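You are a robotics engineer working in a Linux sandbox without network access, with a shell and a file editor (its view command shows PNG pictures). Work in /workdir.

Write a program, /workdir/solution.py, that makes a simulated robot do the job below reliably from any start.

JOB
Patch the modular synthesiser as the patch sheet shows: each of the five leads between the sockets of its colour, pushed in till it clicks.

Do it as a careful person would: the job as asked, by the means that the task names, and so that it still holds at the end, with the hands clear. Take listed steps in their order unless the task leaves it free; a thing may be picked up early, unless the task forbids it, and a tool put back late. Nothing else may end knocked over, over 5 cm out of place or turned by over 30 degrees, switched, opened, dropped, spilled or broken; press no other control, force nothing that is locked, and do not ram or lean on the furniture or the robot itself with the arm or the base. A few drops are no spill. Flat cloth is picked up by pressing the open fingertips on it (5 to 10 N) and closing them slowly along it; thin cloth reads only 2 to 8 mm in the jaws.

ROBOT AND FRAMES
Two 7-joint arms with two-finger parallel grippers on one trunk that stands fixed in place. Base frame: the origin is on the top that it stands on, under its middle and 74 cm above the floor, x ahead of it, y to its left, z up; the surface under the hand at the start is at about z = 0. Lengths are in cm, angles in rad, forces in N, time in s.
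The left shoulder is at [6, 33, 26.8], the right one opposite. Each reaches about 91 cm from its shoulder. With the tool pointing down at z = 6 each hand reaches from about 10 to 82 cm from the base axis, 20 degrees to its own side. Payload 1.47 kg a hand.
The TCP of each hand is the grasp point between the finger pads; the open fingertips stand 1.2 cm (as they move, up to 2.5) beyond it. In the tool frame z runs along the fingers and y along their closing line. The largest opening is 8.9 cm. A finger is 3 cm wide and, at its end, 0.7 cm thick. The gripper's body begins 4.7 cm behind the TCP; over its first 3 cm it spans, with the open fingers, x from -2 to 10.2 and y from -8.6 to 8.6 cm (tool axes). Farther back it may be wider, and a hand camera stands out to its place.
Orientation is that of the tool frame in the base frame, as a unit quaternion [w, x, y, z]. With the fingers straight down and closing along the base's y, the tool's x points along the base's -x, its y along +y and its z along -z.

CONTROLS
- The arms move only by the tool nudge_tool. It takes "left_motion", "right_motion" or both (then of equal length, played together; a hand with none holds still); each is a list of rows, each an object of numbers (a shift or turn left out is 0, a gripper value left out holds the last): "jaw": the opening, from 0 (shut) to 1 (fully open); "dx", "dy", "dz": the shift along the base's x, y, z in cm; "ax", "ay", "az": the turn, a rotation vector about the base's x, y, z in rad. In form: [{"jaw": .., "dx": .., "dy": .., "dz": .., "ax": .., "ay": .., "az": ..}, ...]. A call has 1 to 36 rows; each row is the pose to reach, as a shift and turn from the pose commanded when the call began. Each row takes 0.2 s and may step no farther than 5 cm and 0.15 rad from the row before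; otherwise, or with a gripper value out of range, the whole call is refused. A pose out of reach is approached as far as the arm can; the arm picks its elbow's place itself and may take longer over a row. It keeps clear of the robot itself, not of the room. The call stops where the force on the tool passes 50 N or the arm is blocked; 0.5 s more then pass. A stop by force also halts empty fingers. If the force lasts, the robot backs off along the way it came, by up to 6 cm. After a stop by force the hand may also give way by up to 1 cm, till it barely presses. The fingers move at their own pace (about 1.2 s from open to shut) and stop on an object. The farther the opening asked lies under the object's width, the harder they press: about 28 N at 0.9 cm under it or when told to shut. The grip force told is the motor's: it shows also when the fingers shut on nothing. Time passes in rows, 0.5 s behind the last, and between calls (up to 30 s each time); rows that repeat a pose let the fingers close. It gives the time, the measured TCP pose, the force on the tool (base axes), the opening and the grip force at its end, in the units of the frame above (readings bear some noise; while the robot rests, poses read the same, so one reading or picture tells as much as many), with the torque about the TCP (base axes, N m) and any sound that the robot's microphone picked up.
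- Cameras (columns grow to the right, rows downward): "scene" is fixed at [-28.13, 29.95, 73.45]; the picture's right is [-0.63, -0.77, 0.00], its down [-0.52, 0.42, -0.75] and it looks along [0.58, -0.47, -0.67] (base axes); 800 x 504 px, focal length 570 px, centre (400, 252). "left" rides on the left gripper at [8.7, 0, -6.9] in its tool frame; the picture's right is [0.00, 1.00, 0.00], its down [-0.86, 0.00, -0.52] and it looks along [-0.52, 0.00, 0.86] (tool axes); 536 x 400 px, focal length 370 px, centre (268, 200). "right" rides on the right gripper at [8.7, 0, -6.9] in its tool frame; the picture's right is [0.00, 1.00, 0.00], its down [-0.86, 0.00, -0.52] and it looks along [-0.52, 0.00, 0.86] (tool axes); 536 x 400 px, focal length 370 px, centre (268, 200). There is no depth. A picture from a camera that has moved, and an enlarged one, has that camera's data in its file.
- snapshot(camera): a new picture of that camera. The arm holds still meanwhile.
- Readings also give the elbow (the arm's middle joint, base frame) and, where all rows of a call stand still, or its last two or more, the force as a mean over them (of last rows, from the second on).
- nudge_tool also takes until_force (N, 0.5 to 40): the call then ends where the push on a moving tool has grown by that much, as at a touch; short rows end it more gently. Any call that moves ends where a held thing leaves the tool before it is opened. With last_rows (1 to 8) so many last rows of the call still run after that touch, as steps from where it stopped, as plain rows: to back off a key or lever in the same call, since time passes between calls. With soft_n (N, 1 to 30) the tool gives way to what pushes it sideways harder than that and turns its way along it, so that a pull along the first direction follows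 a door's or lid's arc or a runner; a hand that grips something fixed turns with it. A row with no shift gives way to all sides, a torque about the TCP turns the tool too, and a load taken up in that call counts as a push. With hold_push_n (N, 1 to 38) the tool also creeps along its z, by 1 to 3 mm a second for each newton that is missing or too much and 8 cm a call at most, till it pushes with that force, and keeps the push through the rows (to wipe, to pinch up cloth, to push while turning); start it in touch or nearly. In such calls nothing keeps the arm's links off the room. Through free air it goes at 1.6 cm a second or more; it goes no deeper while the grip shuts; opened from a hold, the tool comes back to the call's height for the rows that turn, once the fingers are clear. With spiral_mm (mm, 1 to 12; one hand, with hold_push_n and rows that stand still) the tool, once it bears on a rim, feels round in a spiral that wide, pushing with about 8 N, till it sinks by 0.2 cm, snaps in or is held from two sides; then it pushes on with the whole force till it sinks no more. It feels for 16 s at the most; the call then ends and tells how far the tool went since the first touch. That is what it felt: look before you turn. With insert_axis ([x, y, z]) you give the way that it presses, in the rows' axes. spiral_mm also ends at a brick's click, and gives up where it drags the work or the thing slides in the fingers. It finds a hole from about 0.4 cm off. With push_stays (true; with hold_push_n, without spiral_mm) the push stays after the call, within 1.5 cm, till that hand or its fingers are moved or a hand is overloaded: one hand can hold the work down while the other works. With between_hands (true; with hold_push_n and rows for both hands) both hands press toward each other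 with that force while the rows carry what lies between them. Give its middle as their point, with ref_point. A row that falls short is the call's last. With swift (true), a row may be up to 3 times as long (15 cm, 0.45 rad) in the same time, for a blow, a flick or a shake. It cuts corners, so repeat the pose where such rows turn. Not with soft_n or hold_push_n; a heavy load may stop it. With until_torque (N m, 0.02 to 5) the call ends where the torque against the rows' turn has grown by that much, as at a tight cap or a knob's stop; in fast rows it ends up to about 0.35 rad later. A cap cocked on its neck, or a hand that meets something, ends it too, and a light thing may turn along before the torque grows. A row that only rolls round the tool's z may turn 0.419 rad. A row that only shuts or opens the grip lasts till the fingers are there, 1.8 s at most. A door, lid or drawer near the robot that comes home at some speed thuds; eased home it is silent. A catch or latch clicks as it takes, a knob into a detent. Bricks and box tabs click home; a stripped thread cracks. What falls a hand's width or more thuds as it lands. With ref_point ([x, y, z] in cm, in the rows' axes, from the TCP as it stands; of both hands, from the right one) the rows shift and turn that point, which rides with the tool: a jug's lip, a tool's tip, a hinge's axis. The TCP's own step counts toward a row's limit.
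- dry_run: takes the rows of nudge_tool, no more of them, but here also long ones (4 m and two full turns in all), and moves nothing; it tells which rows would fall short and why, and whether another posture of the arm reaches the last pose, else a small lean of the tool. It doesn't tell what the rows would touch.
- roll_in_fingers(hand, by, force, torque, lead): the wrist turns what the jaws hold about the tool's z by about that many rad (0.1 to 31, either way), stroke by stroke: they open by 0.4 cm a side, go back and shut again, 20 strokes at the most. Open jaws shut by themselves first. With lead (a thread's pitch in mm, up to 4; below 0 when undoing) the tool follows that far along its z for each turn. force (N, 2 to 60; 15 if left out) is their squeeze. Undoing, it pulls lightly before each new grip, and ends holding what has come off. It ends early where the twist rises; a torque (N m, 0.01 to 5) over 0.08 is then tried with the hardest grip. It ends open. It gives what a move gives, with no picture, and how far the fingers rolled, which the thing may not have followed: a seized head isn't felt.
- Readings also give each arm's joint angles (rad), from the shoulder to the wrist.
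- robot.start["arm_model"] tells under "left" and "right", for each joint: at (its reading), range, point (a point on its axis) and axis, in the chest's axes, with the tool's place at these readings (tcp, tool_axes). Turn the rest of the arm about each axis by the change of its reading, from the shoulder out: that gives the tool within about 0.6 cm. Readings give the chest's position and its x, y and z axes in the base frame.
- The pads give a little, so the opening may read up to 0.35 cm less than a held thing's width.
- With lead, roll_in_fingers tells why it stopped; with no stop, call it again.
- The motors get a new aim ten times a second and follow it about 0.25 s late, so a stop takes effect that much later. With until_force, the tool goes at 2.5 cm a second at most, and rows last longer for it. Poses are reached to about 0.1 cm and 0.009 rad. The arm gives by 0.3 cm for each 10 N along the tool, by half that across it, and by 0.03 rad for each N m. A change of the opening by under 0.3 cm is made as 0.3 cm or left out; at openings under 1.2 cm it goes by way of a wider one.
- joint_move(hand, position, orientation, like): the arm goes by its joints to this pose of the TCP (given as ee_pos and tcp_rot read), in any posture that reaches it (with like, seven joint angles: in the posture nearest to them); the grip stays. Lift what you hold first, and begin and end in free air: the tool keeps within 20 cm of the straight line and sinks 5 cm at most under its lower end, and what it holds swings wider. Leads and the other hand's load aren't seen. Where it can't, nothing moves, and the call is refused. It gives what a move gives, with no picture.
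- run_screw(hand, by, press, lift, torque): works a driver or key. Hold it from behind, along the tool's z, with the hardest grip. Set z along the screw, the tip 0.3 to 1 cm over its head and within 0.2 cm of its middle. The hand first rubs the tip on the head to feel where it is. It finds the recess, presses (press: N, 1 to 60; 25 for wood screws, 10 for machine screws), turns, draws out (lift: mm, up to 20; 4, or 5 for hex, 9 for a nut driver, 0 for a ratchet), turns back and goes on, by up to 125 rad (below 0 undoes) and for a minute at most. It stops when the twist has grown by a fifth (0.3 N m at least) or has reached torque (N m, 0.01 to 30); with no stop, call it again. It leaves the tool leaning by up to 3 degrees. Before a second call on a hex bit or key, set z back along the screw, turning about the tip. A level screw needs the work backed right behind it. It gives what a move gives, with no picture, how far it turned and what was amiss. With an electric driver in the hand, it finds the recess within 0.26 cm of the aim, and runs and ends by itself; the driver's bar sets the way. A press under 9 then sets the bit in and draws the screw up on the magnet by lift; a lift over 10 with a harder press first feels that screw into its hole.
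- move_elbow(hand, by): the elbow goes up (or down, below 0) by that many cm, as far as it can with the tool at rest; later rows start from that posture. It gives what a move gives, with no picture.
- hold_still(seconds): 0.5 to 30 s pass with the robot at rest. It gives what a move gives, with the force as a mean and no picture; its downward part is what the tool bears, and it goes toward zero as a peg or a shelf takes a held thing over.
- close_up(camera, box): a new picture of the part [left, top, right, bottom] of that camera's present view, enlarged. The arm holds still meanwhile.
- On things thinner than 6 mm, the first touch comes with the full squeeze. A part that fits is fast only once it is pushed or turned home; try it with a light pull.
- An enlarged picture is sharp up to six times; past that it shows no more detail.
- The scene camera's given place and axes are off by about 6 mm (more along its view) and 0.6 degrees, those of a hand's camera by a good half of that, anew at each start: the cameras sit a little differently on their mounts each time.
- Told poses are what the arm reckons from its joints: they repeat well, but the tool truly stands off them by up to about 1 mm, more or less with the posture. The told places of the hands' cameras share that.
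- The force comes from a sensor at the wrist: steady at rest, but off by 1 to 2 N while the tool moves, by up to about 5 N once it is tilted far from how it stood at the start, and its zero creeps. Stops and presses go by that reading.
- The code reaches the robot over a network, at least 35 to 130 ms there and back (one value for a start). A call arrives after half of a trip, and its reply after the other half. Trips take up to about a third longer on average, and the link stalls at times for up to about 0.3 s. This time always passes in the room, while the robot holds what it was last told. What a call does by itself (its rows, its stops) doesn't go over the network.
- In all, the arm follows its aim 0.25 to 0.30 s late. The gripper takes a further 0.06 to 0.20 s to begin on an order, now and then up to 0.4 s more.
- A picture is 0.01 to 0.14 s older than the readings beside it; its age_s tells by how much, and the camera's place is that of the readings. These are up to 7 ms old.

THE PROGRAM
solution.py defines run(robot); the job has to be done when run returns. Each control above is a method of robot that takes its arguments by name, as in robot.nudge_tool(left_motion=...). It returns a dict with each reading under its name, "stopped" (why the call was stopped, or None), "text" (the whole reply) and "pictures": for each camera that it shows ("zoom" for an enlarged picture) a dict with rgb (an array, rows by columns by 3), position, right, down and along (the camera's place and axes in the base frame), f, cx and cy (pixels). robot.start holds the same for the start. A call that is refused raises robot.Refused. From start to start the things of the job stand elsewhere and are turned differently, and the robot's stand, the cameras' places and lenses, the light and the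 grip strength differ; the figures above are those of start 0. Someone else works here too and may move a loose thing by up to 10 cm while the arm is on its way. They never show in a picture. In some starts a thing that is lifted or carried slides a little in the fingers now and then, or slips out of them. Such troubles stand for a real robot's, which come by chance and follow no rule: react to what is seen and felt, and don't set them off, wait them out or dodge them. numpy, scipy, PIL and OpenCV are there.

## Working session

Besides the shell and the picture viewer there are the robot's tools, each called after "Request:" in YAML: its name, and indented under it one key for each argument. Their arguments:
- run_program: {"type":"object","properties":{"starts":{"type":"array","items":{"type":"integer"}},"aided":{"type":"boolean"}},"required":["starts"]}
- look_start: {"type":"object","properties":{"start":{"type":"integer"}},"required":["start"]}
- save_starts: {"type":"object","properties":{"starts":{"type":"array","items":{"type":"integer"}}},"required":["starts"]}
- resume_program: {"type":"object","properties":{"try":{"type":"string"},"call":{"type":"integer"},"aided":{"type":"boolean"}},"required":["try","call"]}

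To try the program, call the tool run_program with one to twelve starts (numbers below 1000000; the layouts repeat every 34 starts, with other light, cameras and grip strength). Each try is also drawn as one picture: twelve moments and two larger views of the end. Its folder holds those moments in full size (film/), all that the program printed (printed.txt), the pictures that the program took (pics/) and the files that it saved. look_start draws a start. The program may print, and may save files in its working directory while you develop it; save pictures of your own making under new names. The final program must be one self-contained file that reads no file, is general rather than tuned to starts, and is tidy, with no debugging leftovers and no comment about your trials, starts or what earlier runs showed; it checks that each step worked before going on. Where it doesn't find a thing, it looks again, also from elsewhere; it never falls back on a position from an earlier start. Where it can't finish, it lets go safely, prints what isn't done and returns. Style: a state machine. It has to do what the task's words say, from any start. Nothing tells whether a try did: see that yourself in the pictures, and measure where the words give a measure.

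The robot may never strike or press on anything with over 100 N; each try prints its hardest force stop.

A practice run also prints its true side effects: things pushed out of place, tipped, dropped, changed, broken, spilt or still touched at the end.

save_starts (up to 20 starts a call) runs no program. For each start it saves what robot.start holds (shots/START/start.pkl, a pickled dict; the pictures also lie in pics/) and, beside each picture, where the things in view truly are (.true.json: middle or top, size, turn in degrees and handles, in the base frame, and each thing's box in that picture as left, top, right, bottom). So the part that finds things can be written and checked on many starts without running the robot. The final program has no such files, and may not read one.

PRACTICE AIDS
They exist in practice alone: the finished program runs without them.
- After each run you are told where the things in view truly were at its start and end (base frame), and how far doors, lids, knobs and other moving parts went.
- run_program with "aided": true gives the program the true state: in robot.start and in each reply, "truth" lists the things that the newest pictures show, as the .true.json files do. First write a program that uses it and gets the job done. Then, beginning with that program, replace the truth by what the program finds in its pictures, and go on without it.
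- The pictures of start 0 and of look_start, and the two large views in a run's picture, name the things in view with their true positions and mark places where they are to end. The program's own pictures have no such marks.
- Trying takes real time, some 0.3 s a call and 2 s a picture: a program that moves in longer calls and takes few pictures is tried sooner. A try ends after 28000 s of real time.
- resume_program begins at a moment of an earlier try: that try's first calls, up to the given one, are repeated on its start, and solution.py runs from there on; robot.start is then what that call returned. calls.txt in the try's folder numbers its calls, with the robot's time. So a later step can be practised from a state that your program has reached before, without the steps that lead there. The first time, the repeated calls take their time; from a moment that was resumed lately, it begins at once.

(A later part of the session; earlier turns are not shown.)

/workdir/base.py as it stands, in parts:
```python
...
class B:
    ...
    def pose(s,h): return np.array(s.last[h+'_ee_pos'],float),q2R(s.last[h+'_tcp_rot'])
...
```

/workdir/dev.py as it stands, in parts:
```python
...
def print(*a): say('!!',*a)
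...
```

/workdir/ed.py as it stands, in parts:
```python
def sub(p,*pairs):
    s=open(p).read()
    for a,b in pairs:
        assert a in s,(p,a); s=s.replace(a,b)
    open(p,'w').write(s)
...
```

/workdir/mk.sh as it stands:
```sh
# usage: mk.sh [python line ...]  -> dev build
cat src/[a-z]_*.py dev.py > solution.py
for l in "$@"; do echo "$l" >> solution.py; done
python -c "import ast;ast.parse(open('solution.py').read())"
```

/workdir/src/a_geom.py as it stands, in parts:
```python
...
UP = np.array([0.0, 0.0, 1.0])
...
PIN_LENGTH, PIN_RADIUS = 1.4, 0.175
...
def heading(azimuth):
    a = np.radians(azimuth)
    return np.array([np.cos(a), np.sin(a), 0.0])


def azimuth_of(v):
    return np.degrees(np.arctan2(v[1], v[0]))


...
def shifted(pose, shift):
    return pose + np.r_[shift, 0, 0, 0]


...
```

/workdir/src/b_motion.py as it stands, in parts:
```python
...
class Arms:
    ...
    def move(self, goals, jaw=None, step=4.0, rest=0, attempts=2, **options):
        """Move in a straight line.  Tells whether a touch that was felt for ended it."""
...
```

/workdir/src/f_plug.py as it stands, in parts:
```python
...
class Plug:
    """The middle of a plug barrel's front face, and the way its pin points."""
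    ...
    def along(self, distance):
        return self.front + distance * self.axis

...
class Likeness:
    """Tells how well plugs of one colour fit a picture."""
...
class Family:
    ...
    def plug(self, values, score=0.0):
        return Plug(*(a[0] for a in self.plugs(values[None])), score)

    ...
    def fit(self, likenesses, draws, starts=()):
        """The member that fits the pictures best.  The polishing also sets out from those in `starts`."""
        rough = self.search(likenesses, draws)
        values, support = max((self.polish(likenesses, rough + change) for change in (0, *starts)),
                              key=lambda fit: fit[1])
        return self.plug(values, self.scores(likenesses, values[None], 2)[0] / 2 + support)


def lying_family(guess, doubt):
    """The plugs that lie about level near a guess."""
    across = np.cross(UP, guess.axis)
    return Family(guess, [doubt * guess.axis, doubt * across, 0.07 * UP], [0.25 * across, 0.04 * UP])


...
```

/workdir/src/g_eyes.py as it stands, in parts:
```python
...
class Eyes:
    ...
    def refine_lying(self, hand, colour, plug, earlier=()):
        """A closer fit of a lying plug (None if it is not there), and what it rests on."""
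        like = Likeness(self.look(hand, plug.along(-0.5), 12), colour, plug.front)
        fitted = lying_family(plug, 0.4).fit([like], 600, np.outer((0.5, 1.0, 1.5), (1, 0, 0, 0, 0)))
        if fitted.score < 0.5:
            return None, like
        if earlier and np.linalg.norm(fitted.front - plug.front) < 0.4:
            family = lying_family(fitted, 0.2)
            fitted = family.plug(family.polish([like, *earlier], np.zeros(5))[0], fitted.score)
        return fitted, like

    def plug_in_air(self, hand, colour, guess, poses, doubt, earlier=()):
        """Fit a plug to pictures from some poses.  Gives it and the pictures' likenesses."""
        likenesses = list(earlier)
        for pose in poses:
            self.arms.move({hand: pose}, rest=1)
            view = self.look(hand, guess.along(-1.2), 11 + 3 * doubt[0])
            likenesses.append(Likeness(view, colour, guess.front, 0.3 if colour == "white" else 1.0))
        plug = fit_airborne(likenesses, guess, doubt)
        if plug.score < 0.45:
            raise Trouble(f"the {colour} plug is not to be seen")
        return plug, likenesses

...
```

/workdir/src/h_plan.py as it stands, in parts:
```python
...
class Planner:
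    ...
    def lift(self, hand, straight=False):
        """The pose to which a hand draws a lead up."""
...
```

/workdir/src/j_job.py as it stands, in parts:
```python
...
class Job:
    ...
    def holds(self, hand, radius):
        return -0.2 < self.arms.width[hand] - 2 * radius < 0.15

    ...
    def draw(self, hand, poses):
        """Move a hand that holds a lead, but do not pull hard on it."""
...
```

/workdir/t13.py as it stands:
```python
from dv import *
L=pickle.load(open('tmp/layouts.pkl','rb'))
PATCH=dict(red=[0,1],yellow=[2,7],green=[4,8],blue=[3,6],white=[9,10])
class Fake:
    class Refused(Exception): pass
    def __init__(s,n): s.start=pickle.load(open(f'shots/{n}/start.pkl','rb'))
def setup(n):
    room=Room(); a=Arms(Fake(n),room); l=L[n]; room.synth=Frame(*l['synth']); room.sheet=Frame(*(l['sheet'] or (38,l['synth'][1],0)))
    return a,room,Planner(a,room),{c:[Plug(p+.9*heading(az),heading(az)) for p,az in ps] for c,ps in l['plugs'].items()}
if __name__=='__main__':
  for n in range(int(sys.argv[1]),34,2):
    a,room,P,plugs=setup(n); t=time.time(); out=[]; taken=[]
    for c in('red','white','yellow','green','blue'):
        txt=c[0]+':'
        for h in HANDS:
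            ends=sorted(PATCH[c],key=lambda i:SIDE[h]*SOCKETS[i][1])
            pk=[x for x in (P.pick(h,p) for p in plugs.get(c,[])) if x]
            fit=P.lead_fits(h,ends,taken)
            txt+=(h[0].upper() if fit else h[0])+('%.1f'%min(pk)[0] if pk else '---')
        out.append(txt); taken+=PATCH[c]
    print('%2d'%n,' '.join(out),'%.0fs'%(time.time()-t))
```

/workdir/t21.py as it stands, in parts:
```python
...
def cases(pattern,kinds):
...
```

```bash
cd /workdir && cat src/j_job.py
```

```text
# ------------------------------------------------------------------ the job

MOST_STEPS, MOST_TROUBLES, MOST_TRIES = 140, 25, 9


class State(enum.Enum):
    SURVEY = enum.auto()
    SEARCH = enum.auto()
    CHOOSE = enum.auto()
    CLEAR = enum.auto()
    PICK = enum.auto()
    CATCH = enum.auto()
    INSERT_FIRST = enum.auto()
    TAKE = enum.auto()
    INSERT_SECOND = enum.auto()
    VERIFY = enum.auto()
    RECOVER = enum.auto()
    UNPLUG = enum.auto()
    PUT_BACK = enum.auto()
    FINISH = enum.auto()
    DONE = enum.auto()


class Job:
    """The state machine.  Each state is the method of its name, and gives the next state."""

    def __init__(self, robot):
        self.room = Room()
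        self.arms = Arms(robot, self.room)
        self.eyes = Eyes(self.arms, self.room)
        self.plan = Planner(self.arms, self.room)
        self.state = State.SURVEY
        self.steps = self.troubles = 0
        self.tries = dict.fromkeys(COLOURS, 0)
        self.patch, self.surveyed = None, set()
        self.seated = {}
        self.lying = {colour: [] for colour in COLOURS}
        self.piles = set()
        # The lead in work: who holds and who inserts, and where its plugs sit in their hands.
        self.colour = self.ends = self.target = self.pinched = self.held = None
        self.holder, self.inserter = self.holders = HANDS
        self.setbacks = 0

    def run(self):
        while self.state is not State.DONE:
            self.step()

    def step(self):
        self.steps += 1
        if self.steps > MOST_STEPS or self.troubles > MOST_TROUBLES:
            self.state = State.FINISH
        try:
            self.state = getattr(self, self.state.name.lower())()
        except Trouble as trouble:
            print(f"{self.state.name}: {trouble}")
            self.troubles += 1
            self.setbacks += 1
            self.state = State.RECOVER

    def missing(self):
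        """The leads that are not in yet, those with the shortest span first."""
        spans = {c: np.linalg.norm(np.subtract(*SOCKETS[ends])) for c, ends in self.patch.items()}
        return sorted((c for c, ends in self.patch.items() if any(i not in self.seated for i in ends)),
                      key=spans.get)

    def ends_for(self, holder, colour):
        """A lead's sockets in the order in which they are filled."""
        return sorted(self.patch[colour], key=lambda i: (i not in self.seated, SIDE[holder] * SOCKETS[i][1]))

    # Finding things.

    def survey(self):
        """Find the synthesiser, read the sheet and note where the plugs lie."""
        arms = self.arms
        if self.steps == 1:
            arms.move({h: shifted(arms.pose[h], (-8 * (arms.pose[h][0] > 25), 0, 7)) for h in HANDS})
        for hand in HANDS:
            arms.go_home(hand)
        hand = HANDS[self.troubles % 2 - 1]
        self.eyes.find_synth(hand)
        self.patch = self.patch or self.eyes.read_patch(hand)
        for hand in (hand, OTHER[hand]):
            if hand not in self.surveyed:
                self.eyes.calibrate(hand)
                self.scan(hand)
                self.surveyed.add(hand)
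            arms.go_home(hand)
        return State.CHOOSE

    def search(self):
        """Look over the table again for leads that are not where they were."""
        self.relocate(self.holder)
        for hand in (self.holder, self.inserter):
            if not all(self.lying[colour] for colour in self.missing()):
                self.scan(hand, thorough=True)
            self.arms.go_home(hand)
        for colour in self.missing():
            self.tries[colour] += 3 * (not self.lying[colour])
        return State.CHOOSE

    def relocate(self, hand):
        """Find the synthesiser anew from above.  Gives the picture."""
        self.arms.go_home(OTHER[hand])
        for view in self.eyes.panel_views(hand):
            if self.eyes.place_synth(view, 0.3, self.seated):
                return view
        return self.eyes.find_synth(hand)

    def scan(self, hand, thorough=False):
        """Note the plugs that lie on one hand's side."""
        for count, view in enumerate(self.eyes.table_views(hand), 1):
            self.note(view)
            counts = [len(self.lying[colour]) for colour in self.missing()]
            if count >= 2 and 1 not in counts and not (thorough and 0 in counts):
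                break

    def note(self, view):
        found = {colour: self.eyes.lying_plugs(view, colour)[:2] for colour in self.missing()}
        self.piles |= tangles(view, found)
        for colour, plugs in found.items():
            for plug in self.lying[colour]:
                if all(np.linalg.norm(plug.front - new.front) > 2.5 for new in plugs):
                    plugs.append(plug)
            self.lying[colour] = plugs[:2]

    def choose(self):
        """Decide on the next lead, the plug to take and the hand that takes it."""
        todo = [colour for colour in self.missing() if self.tries[colour] < MOST_TRIES]
        if not todo or "pop" in self.arms.sounds:
            return State.VERIFY
        seen = [colour for colour in todo if self.lying[colour]]
        if not seen:
            return State.SEARCH
        self.colour = min(seen, key=lambda c: sum((upper, c) in self.piles for upper in seen) + self.tries[c] // 3)
        self.tries[self.colour] += 1
        self.setbacks = 0
        plugs = self.lying[self.colour]
        pinched = Plug((-FINGER_HALF - 0.15, 0, FINGER_REACH - 0.5), (1, 0, 0))
        self.holders = [h for h in HANDS
                        if first(self.plan.catches(h, self.ends_for(h, self.colour), self.seated, pinched))]
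        for state, hands, grip in ((State.PICK, self.holders, self.plan.pinch), (State.CLEAR, HANDS, self.plan.clamp)):
            options = []
            for hand, plug in itertools.product(hands, plugs):
                option = None if state is State.PICK and plug.neighbours & set(todo) else grip(hand, plug)
                if option:
                    options.append((option[0] + abs(plug.front[1] - 33 * SIDE[hand]) / 40, hand, plug, *option[1:]))
            if options:
                _, self.holder, *self.target = min(options, key=lambda option: option[0])
                self.inserter, self.ends = OTHER[self.holder], self.ends_for(self.holder, self.colour)
                return state
        self.lying[self.colour] = []
        raise Trouble(f"the {self.colour} lead is out of reach")

    # Taking a lead from the table.

    def seize(self, grip_of, jaw, width):
        """Close the holder's fingers on the chosen plug.  Gives the plug in its frame, or None."""
        arms, hand, (plug, angles, posture) = self.arms, self.holder, self.target
        arms.go_home(self.inserter)
        arms.grip(hand, LOOK_JAW)
        self.swing(hand, posture)
        above = arms.pose[hand]
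        self.lying[self.colour].remove(plug)
        seen, like = self.eyes.refine_lying(hand, self.colour, plug)
        if seen is not None:
            arms.move({hand: table_approach(grip_of(seen, *angles), 0)[1]}, rest=1)
            seen, like = self.eyes.refine_lying(hand, self.colour, seen, [like])
        if seen is None:
            arms.move({hand: above}, OPENING, rest=3)
            self.note(self.eyes.look(hand))
            return None
        self.lying[self.colour] = []
        grip = grip_of(seen, *angles)
        arms.grip(hand, jaw)
        if arms.move({hand: shifted(grip, 1.2 * UP)}, step=1.0, until_force=4):
            raise Trouble("something is in the way of the plug")
        if arms.move({hand: grip}, step=0.15, until_force=3):
            arms.move({hand: shifted(arms.pose[hand], 0.1 * UP)})
        arms.grip(hand, 0)
        self.expect_width(hand, width)
        return between_pads(seen.in_tool(arms.pose[hand]))

    def swing(self, hand, posture, floor=0.0):
        if not self.arms.swing(hand, posture, floor):
            raise Trouble(f"the {hand} hand has no clear way")

    def holds(self, hand, radius):
        return -0.2 < self.arms.width[hand] - 2 * radius < 0.15

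    def expect_width(self, hand, radius):
        if not self.holds(hand, radius):
            raise Trouble(f"the {hand} hand does not hold the {self.colour} plug")

    def draw(self, hand, poses):
        """Move a hand that holds a lead, but do not pull hard on it."""
        for pose in poses:
            stops = []
            while self.arms.move({hand: pose}, step=1.5, until_force=4.5):
                stops.append(self.arms.pose[hand][:3])
                if len(stops) > 6 or len(stops) > 1 and np.linalg.norm(stops[-1] - stops[-2]) < 1.5:
                    raise Trouble(f"the {self.colour} lead is caught")

    def others(self):
        return [plug for colour in self.missing() for plug in self.lying[colour]]

    def set_down(self, hand, held, steps):
        """Lay a held plug on the table and leave it there."""
        arms = self.arms
        self.draw(hand, steps[:-1])
        arms.move({hand: steps[-1]}, step=0.3, until_force=3)
        self.expect_width(hand, BARREL_RADIUS)
        laid = held.in_base(arms.pose[hand])
        self.lying[self.colour] = [Plug(np.r_[laid.front[:2], BARREL_RADIUS], heading(azimuth_of(laid.axis)))]
        arms.grip(hand, BARREL_JAW)
        arms.leave(hand, [shifted(arms.pose[hand], 12 * UP)])

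    def clear(self):
        """Move a plug to where its pin can be pinched."""
        held = self.seize(side_grip, BARREL_JAW, BARREL_RADIUS)
        if held is not None:
            self.set_down(self.holder, held, self.plan.clearing(self.holder, held, self.holders, self.others()))
        return State.CHOOSE

    def pick(self):
        """The holder pinches a plug's pin and lifts the lead off the table."""
        arms, hand = self.arms, self.holder
        pinched = self.seize(pin_grip, PIN_JAW, PIN_RADIUS)
        if pinched is None:
            return State.CHOOSE
        self.draw(hand, [shifted(arms.pose[hand], 5.5 * UP)])
        self.draw(hand, [self.plan.lift(hand)])
        self.pinched = pinched
        return State.CATCH

    # Plugging a lead in.

    def catch(self):
        """The inserter takes the plug that hangs free."""
        arms, hand = self.arms, self.inserter
        plan = first(self.plan.catches(self.holder, self.ends, self.seated, self.pinched))
        if plan is None:
            raise Trouble("there is no place to catch the plug")
        hang, azimuth, postures = plan
        self.swing(self.holder, postures[self.holder], min(LIFT_Z, arms.pose[self.holder][2]) - 3)
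        arms.grip(hand, LOOK_JAW)
        self.swing(hand, postures[hand])
        arms.call("hold_still", seconds=1)
        self.expect_width(self.holder, PIN_RADIUS)
        plug = hanging_from(hang)
        for looks, doubt in ((slice(0, 2), (2.2, 2.2, 0.8)), (slice(2, 3), (0.2, 0.2, 0.2))):
            poses = catch_approach(barrel_grip(plug, azimuth, CATCH_SLANT))[looks]
            plug, seen = self.eyes.plug_in_air(hand, self.colour, plug, poses, doubt, seen if looks.start else ())
        self.grasp(plug, barrel_grip(plug, azimuth, CATCH_SLANT))
        return State.INSERT_FIRST

    def grasp(self, plug, grip):
        arms, hand = self.arms, self.inserter
        arms.grip(hand, CATCH_JAW)
        if arms.move({hand: grip}, step=1.0, until_force=4):
            raise Trouble("something is in the way of the plug")
        held = between_pads(plug.in_tool(arms.pose[hand]))
        arms.grip(hand, 0)
        self.expect_width(hand, BARREL_RADIUS)
        self.held = held

    def insert_first(self):
        arms, socket = self.arms, self.ends[0]
        for steps, postures in self.plan.carries(self.holder, socket, self.held, self.seated, arms.q):
            if first(self.plan.takes(self.holder, self.ends, self.seated, self.pinched, postures)):
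                break
        else:
            raise Trouble("there is no way to the socket")
        for step in steps[:2]:
            arms.move(step, step=2.5)
            self.expect_width(self.holder, PIN_RADIUS)
        self.insert(socket, {self.holder: steps[2][self.holder]})
        return State.TAKE

    def take(self):
        """The inserter takes the second plug over from the holder."""
        arms, holder, hand = self.arms, self.holder, self.inserter
        plan = first(self.plan.takes(holder, self.ends, self.seated, self.pinched, arms.q))
        if plan is None:
            raise Trouble("there is no place to hand the plug over")
        offer, angles, posture = plan
        arms.move({holder: offer}, step=2.5)
        plug = self.pinched.in_base(arms.pose[holder])
        self.room.cord = np.array([self.plan.socket(self.ends[0], z) for z in range(4, 20, 2)]
                                  + [plug.along(-d) for d in (0, 2, 4)])
        self.swing(hand, posture)
        self.room.cord = np.zeros((0, 3))
        arms.grip(hand, LOOK_JAW)
        self.expect_width(holder, PIN_RADIUS)
        plug, _ = self.eyes.plug_in_air(hand, self.colour, plug, take_approach(barrel_grip(plug, *angles))[1:3],
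                                        (0.35, 0.35, 0.35))
        *_, near, grip = take_approach(barrel_grip(plug, *angles))
        arms.move({hand: near})
        self.grasp(plug, grip)
        self.pinched = None
        arms.grip(holder, PIN_JAW)
        arms.move({holder: backed(arms.pose[holder], x=3, z=-3)}, step=1.5)
        arms.go_home(holder)
        return State.INSERT_SECOND

    def insert_second(self):
        arms, hand = self.arms, self.inserter
        poses = self.plan.second(hand, self.ends, self.held, self.seated, arms.q)
        if poses is None:
            raise Trouble("there is no way to the socket")
        for pose in poses[:2]:
            arms.move({hand: pose}, step=2.0)
        self.insert(self.ends[1], {})
        return State.CHOOSE

    def insert(self, socket, escort):
        """Push the held plug home from above its socket, and leave it."""
        arms, hand = self.arms, self.inserter
        self.expect_width(hand, BARREL_RADIUS)
        view = self.eyes.look(hand)
        if not self.eyes.follow_synth(view, self.seated):
            self.eyes.place_synth(view, 0.3, self.seated)
            raise Trouble("the synthesiser has moved")
        mouth = self.aim(socket, escort)
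        if not self.push(mouth):
            raise Trouble(f"the {self.colour} plug does not click in")
        self.seated[socket], self.held, self.setbacks = self.colour, None, 0
        self.room.cord_height = 20.0
        arms.grip(hand, BARREL_JAW)
        arms.leave(hand, retreat(arms.pose[hand]))

    def aim(self, socket, escort):
        """Find where the pin's tip is, by a look and a touch on the panel.  Gives the socket's mouth."""
        arms, hand = self.arms, self.inserter
        azimuth = arms.pose[hand][3]

        def tip_at(point):
            return upright(self.held, point + PIN_LENGTH * UP, azimuth)

        self.held, _ = self.eyes.held_plug(hand, self.colour, self.held)
        spot = self.room.synth.to_base(SOCKETS[socket] - (1.4, 0), PANEL_Z - NUT_HEIGHT)
        if arms.move({hand: tip_at(spot + 1.2 * UP), **escort}, step=1.5, until_force=5):
            arms.move({hand: shifted(arms.pose[hand], 0.3 * UP)})
        if not arms.move({hand: tip_at(spot - 0.8 * UP)}, step=0.1, until_force=3):
            raise Trouble("the pin does not meet the panel")
        arms.press(hand, 2.5, 4)
        touch = arms.pose[hand]
        arms.move({hand: shifted(touch, self.plan.socket(socket, 1.0) - spot)}, step=0.6, rest=1)
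        self.held, view = self.eyes.held_plug(hand, self.colour, self.held, spot[2] + arms.pose[hand][2] - touch[2])
        mouth = self.eyes.socket_place(view, socket)
        arms.move({hand: tip_at(mouth + 0.25 * UP)}, step=0.3, until_force=3)
        self.expect_width(hand, BARREL_RADIUS)
        return mouth

    def push(self, mouth):
        """Feel for the socket and push till the plug clicks.  Tells whether it did."""
        arms, hand = self.arms, self.inserter
        arms.sounds.discard("snap")
        arms.press(hand, 20, spiral_mm=4)
        for attempt in range(5):
            plug = self.held.in_base(arms.pose[hand])
            if "snap" in arms.sounds or plug.along(PIN_LENGTH)[2] > PANEL_Z - 0.45:
                break
            if attempt % 2:
                # The pin is in but jams: let it right itself, and take it anew.
                arms.grip(hand, 1.9)
                standing = Plug(np.r_[mouth[:2], max(plug.front[2], PANEL_Z + 0.4)], -UP)
                arms.move({hand: barrel_grip(standing, arms.pose[hand][3], TAKE_SLANT)}, step=0.5, until_force=5)
                self.held = between_pads(standing.in_tool(arms.pose[hand]))
                arms.grip(hand, 0)
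            arms.press(hand, 20 + 2 * attempt, 7)
        return "snap" in arms.sounds

    # Checking and putting things right.

    def verify(self):
        """See from above that no plug has come out again."""
        self.arms.sounds.clear()
        empty = self.eyes.free_sockets(self.relocate(self.inserter), self.seated)
        for socket in empty:
            self.colour = self.seated.pop(socket)
        if empty:
            self.ends = self.ends_for(self.holder, self.colour)
            raise Trouble(f"the {self.colour} lead has come out")
        return State.CHOOSE if any(self.tries[c] < MOST_TRIES for c in self.missing()) else State.FINISH

    def withdraw(self, hand):
        """Open a hand and take it out of the way."""
        arms = self.arms
        if not arms.at_home(hand):
            arms.grip(hand, max(BARREL_JAW, arms.width[hand]))
            arms.leave(hand, retreat(arms.pose[hand]))
            arms.go_home(hand)

    def recover(self):
        """Take the empty hands out of the way, and go on from what the others still hold."""
        arms = self.arms
        self.room.cord = np.zeros((0, 3))
        arms.call("hold_still", seconds=1)
        started = self.ends is not None and [socket in self.seated for socket in self.ends] == [True, False]
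        if not self.holds(self.inserter, BARREL_RADIUS) or self.setbacks > 6:
            self.held = None
        if not self.holds(self.holder, PIN_RADIUS) or self.setbacks > 6:
            self.pinched = None
        if self.held and not started and self.pinched and self.setbacks % 3 == 0:
            self.held = None
        if self.held:
            arms.leave(self.inserter, [shifted(arms.pose[self.inserter], 4 * UP)])
        else:
            self.withdraw(self.inserter)
        if self.pinched:
            return State.TAKE if started else State.INSERT_FIRST if self.held else State.CATCH
        self.withdraw(self.holder)
        if self.held:
            return State.INSERT_SECOND if started else State.PUT_BACK
        if len(self.surveyed) < 2:
            return State.SURVEY
        return State.UNPLUG if started and self.setbacks < 10 else State.SEARCH

    def unplug(self):
        """Pull out the one seated plug of a lead whose other plug is loose."""
        arms, socket = self.arms, self.ends[0]
        self.relocate(self.inserter)
        held, taken = held_at(CATCH_SLANT), set(self.seated) - {socket}
        mate = self.plan.socket(socket) + (0, SIDE[self.holder], 0)
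        for hand, azimuth in itertools.product((self.inserter, self.holder),
                                               self.plan.azimuths(socket, held, mate, taken)):
            grip, near, above = self.plan.descent(socket, held, azimuth, (0,))
            if first(arms.stances(hand, above, arms.home, [near, grip, shifted(grip, 30 * UP)], BARREL_JAW)):
                break
        else:
            raise Trouble("there is no way to the plug")
        self.holder, self.inserter = OTHER[hand], hand
        arms.go_home(self.holder)
        arms.grip(hand, CATCH_JAW)
        if not arms.travel(hand, above, [near, grip, shifted(grip, 30 * UP)], BARREL_JAW):
            raise Trouble("there is no way to the plug")
        arms.move({hand: near}, step=1.5)
        self.grasp(Plug(self.plan.socket(socket), -UP), grip)
        arms.move({hand: shifted(grip, 2.5 * UP)}, step=0.5)
        arms.sounds.discard("pop")
        del self.seated[socket]
        return State.PUT_BACK

    def put_back(self):
        """Lay the lead that hangs from the inserter on the table, to begin anew with it."""
        arms, hand = self.arms, self.inserter
        self.draw(hand, [self.plan.lift(hand, straight=True)])
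        posture, steps = self.plan.laying(hand, self.held, self.others())
        self.swing(hand, posture, LIFT_Z - 4)
        self.set_down(hand, self.held, steps)
        self.held = None
        self.lying[self.colour] = []
        self.holder, self.inserter = hand, OTHER[hand]
        return State.SEARCH

    def finish(self):
        """Take both hands clear and tell what is not done."""
        for hand in (self.inserter, self.holder):
            try:
                self.withdraw(hand)
            except Trouble as trouble:
                print(trouble)
        missing = self.missing() if self.patch else COLOURS
        print("Not patched: " + ", ".join(missing) if missing else "All five leads are patched.")
        return State.DONE


def run(robot):
    Job(robot).run()
```

```bash
cd /workdir && cat ed.py && cat t21.py && cat t22.py && echo ---- && cat t23.py && echo ---- && cat t20.py && ls runs && nproc
```

```text
def sub(p,*pairs):
    s=open(p).read()
    for a,b in pairs:
        assert a in s,(p,a); s=s.replace(a,b)
    open(p,'w').write(s)
def between(p,a,b,new):
    s=open(p).read(); i=s.index(a); j=s.index(b,i) if b else len(s); open(p,'w').write(s[:i]+new+s[j:])
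from dv import *
import re
def cases(pattern,kinds):
    for D in sorted(glob.glob(pattern)):
        seen=0
        for l in open(D+'/log.txt'):
            m=re.match(r'\s+#(\d+) (\w+) (\S+) \[(.*?)\] \[(.*?)\]',l)
            if m and m.group(2) in kinds:
                f=glob.glob(D+'/v%03d_*'%int(m.group(1)))
                if not f: continue
                v=load(f[0]); p=Plug([float(x) for x in m.group(4).split()],[float(x) for x in m.group(5).split()],float(m.group(3)))
                T=truth_plugs(v)
                if not T: continue
                pose=v.d['pose'][v.d['hand']]; q=p.in_base(pose) if m.group(2)=='held_plug' else p
                t=min(T,key=lambda t:np.linalg.norm(t['centre']-q.along(-.9))); c=np.array(t['centre'])
                if m.group(2)=='held_plug': v=v.in_tool(pose); c=to_tool(pose,c)
                v.kind=m.group(2); v.tag=D[5:8]+'s'+D.split('start')[1]+'#'+m.group(1); v.t=t; v.pose=pose
                yield v,p,c
def unroll(v,p,k=110):
    sight=unit(p.along(-1)-v.place); side=unit(np.cross(p.axis,sight))
    t=np.arange(1.9,-3.9,-1/k); s=np.arange(-.9,.9,1/k)
    return v.sample(p.front+t[:,None,None]*p.axis+s[None,:,None]*side), np.degrees(np.arccos(sight@p.axis))
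if __name__=='__main__':
    ims=[]
    for v,p,c in list(cases('runs/018_start*',('refine_lying','plug_in_air'))):
        if v.tag not in('018s1#50','018s1#215','018s1#165','018s1#235','018s19#69','018s21#71','018s21#94','018s19#649'): continue
        im,a=unroll(v,p); im=(255*(np.clip(im,0,255)/255)**.7).astype(np.uint8)[...,::-1].copy()
        for t in(1.4,0,-2.2,-3.2): cv2.line(im,(0,int((1.9-t)*110)),(20,int((1.9-t)*110)),(255,0,255))
        for s in(-.6,.6): cv2.line(im,(int((.9+s)*110),170),(int((.9+s)*110),200),(255,0,255));cv2.line(im,(int((.9+s)*110),470),(int((.9+s)*110),500),(255,0,255))
        cv2.putText(im,'%d'%a,(2,14),0,.5,(0,255,0)); ims.append(im); print(v.tag,a,p.along(-.9)-c)
    cv2.imwrite('tmp/a.png',np.hstack(ims))
from t21 import *
res={}
def tilt(v,p):
    a=axes_of(v.pose)@p.axis if v.kind=='held_plug' else p.axis
    return np.degrees(np.arccos(-a[2]))
for v,p,c in cases('runs/018_start*',('refine_lying','plug_in_air')):
    col=v.d['colour']; like=Likeness(v,col,c)
    if v.kind=='refine_lying':
        g=Plug(c+.9*heading(azimuth_of(p.axis))+[.2,.1,0],heading(azimuth_of(p.axis))); F=lying_family(g,.4)
    else:
        g=Plug(c+.9*p.axis,p.axis); ac=unit(np.cross(p.axis,[1,0,0])); F=Family(g,np.eye(3)*.6,.1*np.array([ac,np.cross(p.axis,ac)]))
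    t=time.time(); q=F.fit([like],400); e=q.along(-.9)-c; s=unit(c-v.place)
    px,out,w=like.edges(q,.05); o=((px-outline_pixels(v,q.front[None],q.axis[None])[0][0])*out).sum(1)/like.scale
    res.setdefault(v.kind,[]).append([np.median(o[(OUTLINE[0]==k)&(w>.3)]) if ((OUTLINE[0]==k)&(w>.3)).any() else np.nan for k in range(12)])
    print(v.tag,col[0],v.kind[:6],'%.2f'%q.score,e,'depth %.2f of %.0f'%(e@s,np.linalg.norm(c-v.place)),'tilt %.0f/%d'%(tilt(v,q),v.t['tilt']))
np.set_printoptions(precision=3)
for k,r in res.items(): print(k,np.nanmedian(r,0))
----
from t21 import *
def tilt(v,p):
    a=axes_of(v.pose)@p.axis if v.kind=='held_plug' else p.axis
    return np.degrees(np.arccos(-a[2]))
for v,p,c in cases('runs/018_start*',('refine_lying',)):
    col=v.d['colour']
    if col!='white': continue
    like=Likeness(v,col,c)
    g=Plug(c+.9*heading(azimuth_of(p.axis))+[.2,.1,0],heading(azimuth_of(p.axis))); F=lying_family(g,.4)
    q=F.fit([like],400,[np.eye(5)[0]*k for k in(.5,1,1.5)]); e=q.along(-.9)-c
    print(v.tag,col[0],'%.2f'%q.score,e,end=' | ')
print()
ims=[]
for v,p,c in cases('runs/018_start*',('held_plug',)):
    col=v.d['colour']; like=Likeness(v,col,c,ink=float(col!='white'))
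    s=unit(p.front-v.place); F=Family(p,[.4*s,(0,.05,0),.2*np.cross(s,(0,1,0))],[(0,.015,0),.1*np.cross(p.axis,(0,1,0))])
    t=time.time(); q=F.fit([like],400,[np.array([a,0,0,0,b]) for a in(-1,0,1) for b in(-1,0,1) if a or b]); e=q.along(-.9)-c
    print(v.tag,col[0],'%.2f'%q.score,e,'depth %.2f'%(e@s),'slant %.1f'%np.degrees(np.arctan2(q.axis[0],q.axis[2])),'tilt %.0f/%d'%(tilt(v,q),v.t['tilt']),'%.1fs'%(time.time()-t))
    im=crop(v,Plug(q.along(.6),q.axis),2.2,320,[]); 
    cc=v.project(q.along(-.4)); K=320/(4.4*v.scale(q.front)); M=np.array([[K,0,100-K*cc[0]],[0,K,160-K*cc[1]]]); im=cv2.warpAffine(bgr(v),M,(200,320),flags=cv2.INTER_CUBIC); im=(255*(im/255.)**.6).astype(np.uint8)
    px,_,w=like.edges(q,.04)
    for a,b in zip(outline_pixels(v,q.front[None],q.axis[None])[0][0],w):
        if b>0: cv2.circle(im,pt(M@np.r_[a,1]),0,(255,0,255) if b>.4 else (255,255,0),-1)
    ims.append(im)
ims+=[ims[0]*0]*(-len(ims)%8)
cv2.imwrite('tmp/a.png',np.vstack([np.hstack(ims[i:i+8]) for i in range(0,len(ims),8)]))
----
from t19 import *
import types
m=sys.modules['solmod']=types.ModuleType('solmod')
for k,v in list(globals().items()):
    if isinstance(v,type): setattr(m,k,v)
def job(f): return pickle.load(open(f,'rb'))[0]
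def sceneview(D,k):
    im,j=scene(D,k); j['rgb']=im[...,::-1]; return View(j,'scene')
def states(D):
    """scene index -> job file"""
    out=[];L=[l.split() for l in open(D+'/log.txt') if l[:1].isupper() and '#' in l.split()[1]]
    for a,b in zip(L,L[1:]):
        if a[0] not in('CHOOSE','SURVEY'): out.append((a[0],D+'/job%03d.pk'%int(b[1][1:])))
    return out
if __name__=='__main__':
    ims=[]
    for D,k in [('runs/018_start19',2),('runs/018_start21',2),('runs/018_start21',3),('runs/018_start1',2),('runs/018_start4',1),('runs/018_start21',4)]:
        v=sceneview(D,k); name,f=states(D)[k-1]; j=job(f); h=j.holder if name=='PICK' else j.inserter; pose=j.arms.pose[h]; print(name,pose, to_tool(pose,v.place))
        c=v.project(to_base(pose,(0,0,-8))); r=16*v.scale(pose[:3]); K=520/(2*r)
        M=np.array([[K,0,260-K*c[0]],[0,K,260-K*c[1]]]); im=cv2.warpAffine(bgr(v),M,(520,520),flags=cv2.INTER_CUBIC)
        for x in(-6,-4,-2,0,8.7):
            for z in(0,-4,-8,-12,-16):
                if x==8.7 and z: continue
                cv2.circle(im,pt(M@np.r_[v.project(to_base(pose,(x,0,z if x<8 else -6.9))),1]),2,(0,0,255) if x else (0,255,0),-1)
        ims.append(im)
    cv2.imwrite('tmp/a.png',np.vstack([np.hstack(ims[:3]),np.hstack(ims[3:])]))
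002_start1
004_start5
005_start5
006_start5
007_start5
008_start5
009_start1
009_start10
009_start11
009_start14
009_start15
009_start16
009_start17
009_start2
009_start3
009_start6
009_start8
009_start9
010_start2
011_start2
012_start2
013_start0
013_start10
013_start12
013_start19
013_start22
013_start24
013_start4
013_start7
014_start0
015_start0
016_start21
017_start21
018_start1
018_start19
018_start21
018_start4
2
```

```bash
cd /workdir && cat > t26.py <<'E'
from t21 import *
for v,p,c in cases('runs/018_start*',('refine_lying',)):
    col=v.d['colour']
    like=Likeness(v,col,c)
    out=[]
    a=heading(azimuth_of(p.axis)); b=np.cross(UP,a)
    for off in ([.2,.1,0],3*b,-3*b,4*a,-4.5*a):
        g=Plug(c+.9*a+off,a); F=lying_family(g,.4)
        q=F.fit([like],600,np.outer((0.5, 1.0, 1.5), (1, 0, 0, 0, 0))); e=q.along(-.9)-c
        out.append('%.2f(%.2f)'%(q.score,np.linalg.norm(e)))
    print(v.tag,col[0],*out)
E
timeout 500 python t26.py | head -60
```

```text
018s1#50 r 0.96(0.03) 0.12(2.57) 0.90(4.21) 0.16(3.05) 0.23(4.61)
018s1#52 r 1.00(0.03) 0.29(4.42) 0.61(4.23) 0.14(3.62) 0.27(4.08)
018s1#65 r 0.89(0.08) 0.15(3.23) 0.16(2.77) 0.15(3.17) 0.36(4.43)
018s1#67 r 1.03(0.06) 0.21(3.76) 0.23(3.31) 0.22(3.02) 0.30(4.38)
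018s1#94 r 0.91(0.06) 0.13(3.01) 0.52(4.34) 0.16(3.20) 0.22(4.00)
018s1#96 r 0.90(0.06) 0.29(4.39) 0.25(3.06) 0.12(3.91) 0.30(3.77)
018s1#110 w 0.97(0.11) 0.07(2.80) 1.07(4.14) 0.12(3.74) 0.24(3.95)
018s1#112 w 0.81(0.17) 0.13(3.77) 0.85(4.11) 0.12(3.05) 0.36(4.13)
018s1#145 w 0.97(0.08) 0.07(3.09) 1.05(4.24) 0.12(3.85) 0.30(3.82)
018s1#147 w 0.80(0.09) 0.15(3.59) 0.82(4.21) 0.14(3.81) 0.31(3.96)
018s1#215 y 1.05(0.07) 1.05(4.24) 0.14(3.57) 0.10(3.18) 0.29(4.78)
018s1#217 y 1.06(0.10) 0.80(4.27) 0.22(3.96) 0.16(3.43) 0.29(4.42)
018s19#49 r 0.99(0.09) 0.17(2.26) 0.97(4.09) 0.18(3.06) 0.33(4.71)
018s19#51 r 0.98(0.11) 0.18(2.13) 0.75(4.08) 0.22(3.19) 0.34(4.27)
018s19#649 w 1.05(0.09) 0.06(3.59) 0.90(4.28) 0.12(3.71) 0.25(3.74)
018s19#651 w 1.02(0.08) 0.16(3.41) 0.78(4.26) 0.16(3.30) 0.20(4.03)
018s21#50 r 1.02(0.06) 1.01(4.20) 0.12(4.02) 0.12(3.53) 0.26(4.65)
018s21#52 r 1.02(0.05) 0.78(4.17) 0.18(3.43) 0.13(3.41) 0.29(4.51)
018s21#120 w 1.03(0.19) 0.10(3.04) 1.08(4.10) 0.14(3.56) 0.29(3.78)
018s21#122 w 0.96(0.13) 0.20(3.45) 0.75(4.09) 0.15(3.82) 0.36(4.11)
018s21#149 w 1.00(0.16) 0.10(2.88) 1.08(4.10) 0.14(3.54) 0.22(3.82)
018s21#151 w 0.92(0.17) 0.18(3.28) 0.79(4.08) 0.15(3.58) 0.30(4.10)
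018s21#178 w 1.05(0.15) 0.10(2.82) 1.05(4.20) 0.14(3.77) 0.30(3.74)
018s21#180 w 0.94(0.14) 0.15(3.25) 0.73(4.17) 0.15(3.63) 0.32(4.04)
018s21#208 y 1.08(0.12) 1.03(4.27) 0.11(3.11) 0.19(3.92) 0.30(4.43)
018s21#210 y 1.02(0.12) 0.80(4.28) 0.19(3.25) 0.21(3.96) 0.30(4.36)
018s4#51 r 0.99(0.09) 0.96(4.25) 0.09(1.93) 0.09(3.31) 0.28(4.64)
018s4#53 r 1.02(0.09) 0.81(4.20) 0.17(3.51) 0.15(3.46) 0.30(4.74)
018s4#91 r 0.95(0.05) 0.07(3.42) 0.07(3.09) 0.18(3.32) 0.16(4.11)
018s4#93 r 0.89(0.05) 0.19(3.52) 0.19(4.15) 0.13(3.47) 0.18(3.69)
```

```bash
cd /workdir && python - <<'E'
from ed import *
sub('src/g_eyes.py',('0.3 if colour == "white" else 1.0','0.6 if colour == "white" else 1.0'),('if plug.score < 0.45:','if plug.score < 0.4:'),('if fitted.score < 0.5:','if fitted.score < 0.55:'))
sub('src/j_job.py',('''        self.draw(hand, [shifted(arms.pose[hand], 5.5 * UP)])
        self.draw(hand, [self.plan.lift(hand)])
        self.pinched = pinched
''','''        down = arms.pose[hand]
        try:
            self.draw(hand, [shifted(down, 5.5 * UP)])
            self.draw(hand, [self.plan.lift(hand)])
        except Trouble:
            if self.holds(hand, PIN_RADIUS):
                arms.move({hand: shifted(down, 1.0 * UP)}, step=1.5, until_force=6)
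            raise
        self.pinched = pinched
'''))
E
bash mk.sh "LIMIT=2700" "MAXTROUBLE=4" && timeout 500 python t15.py "[21]" | tail -5
```

```text
21  rR wL yL gR *bL0/-38 bR | 564s 317c gap 0.3 cpu 5
```

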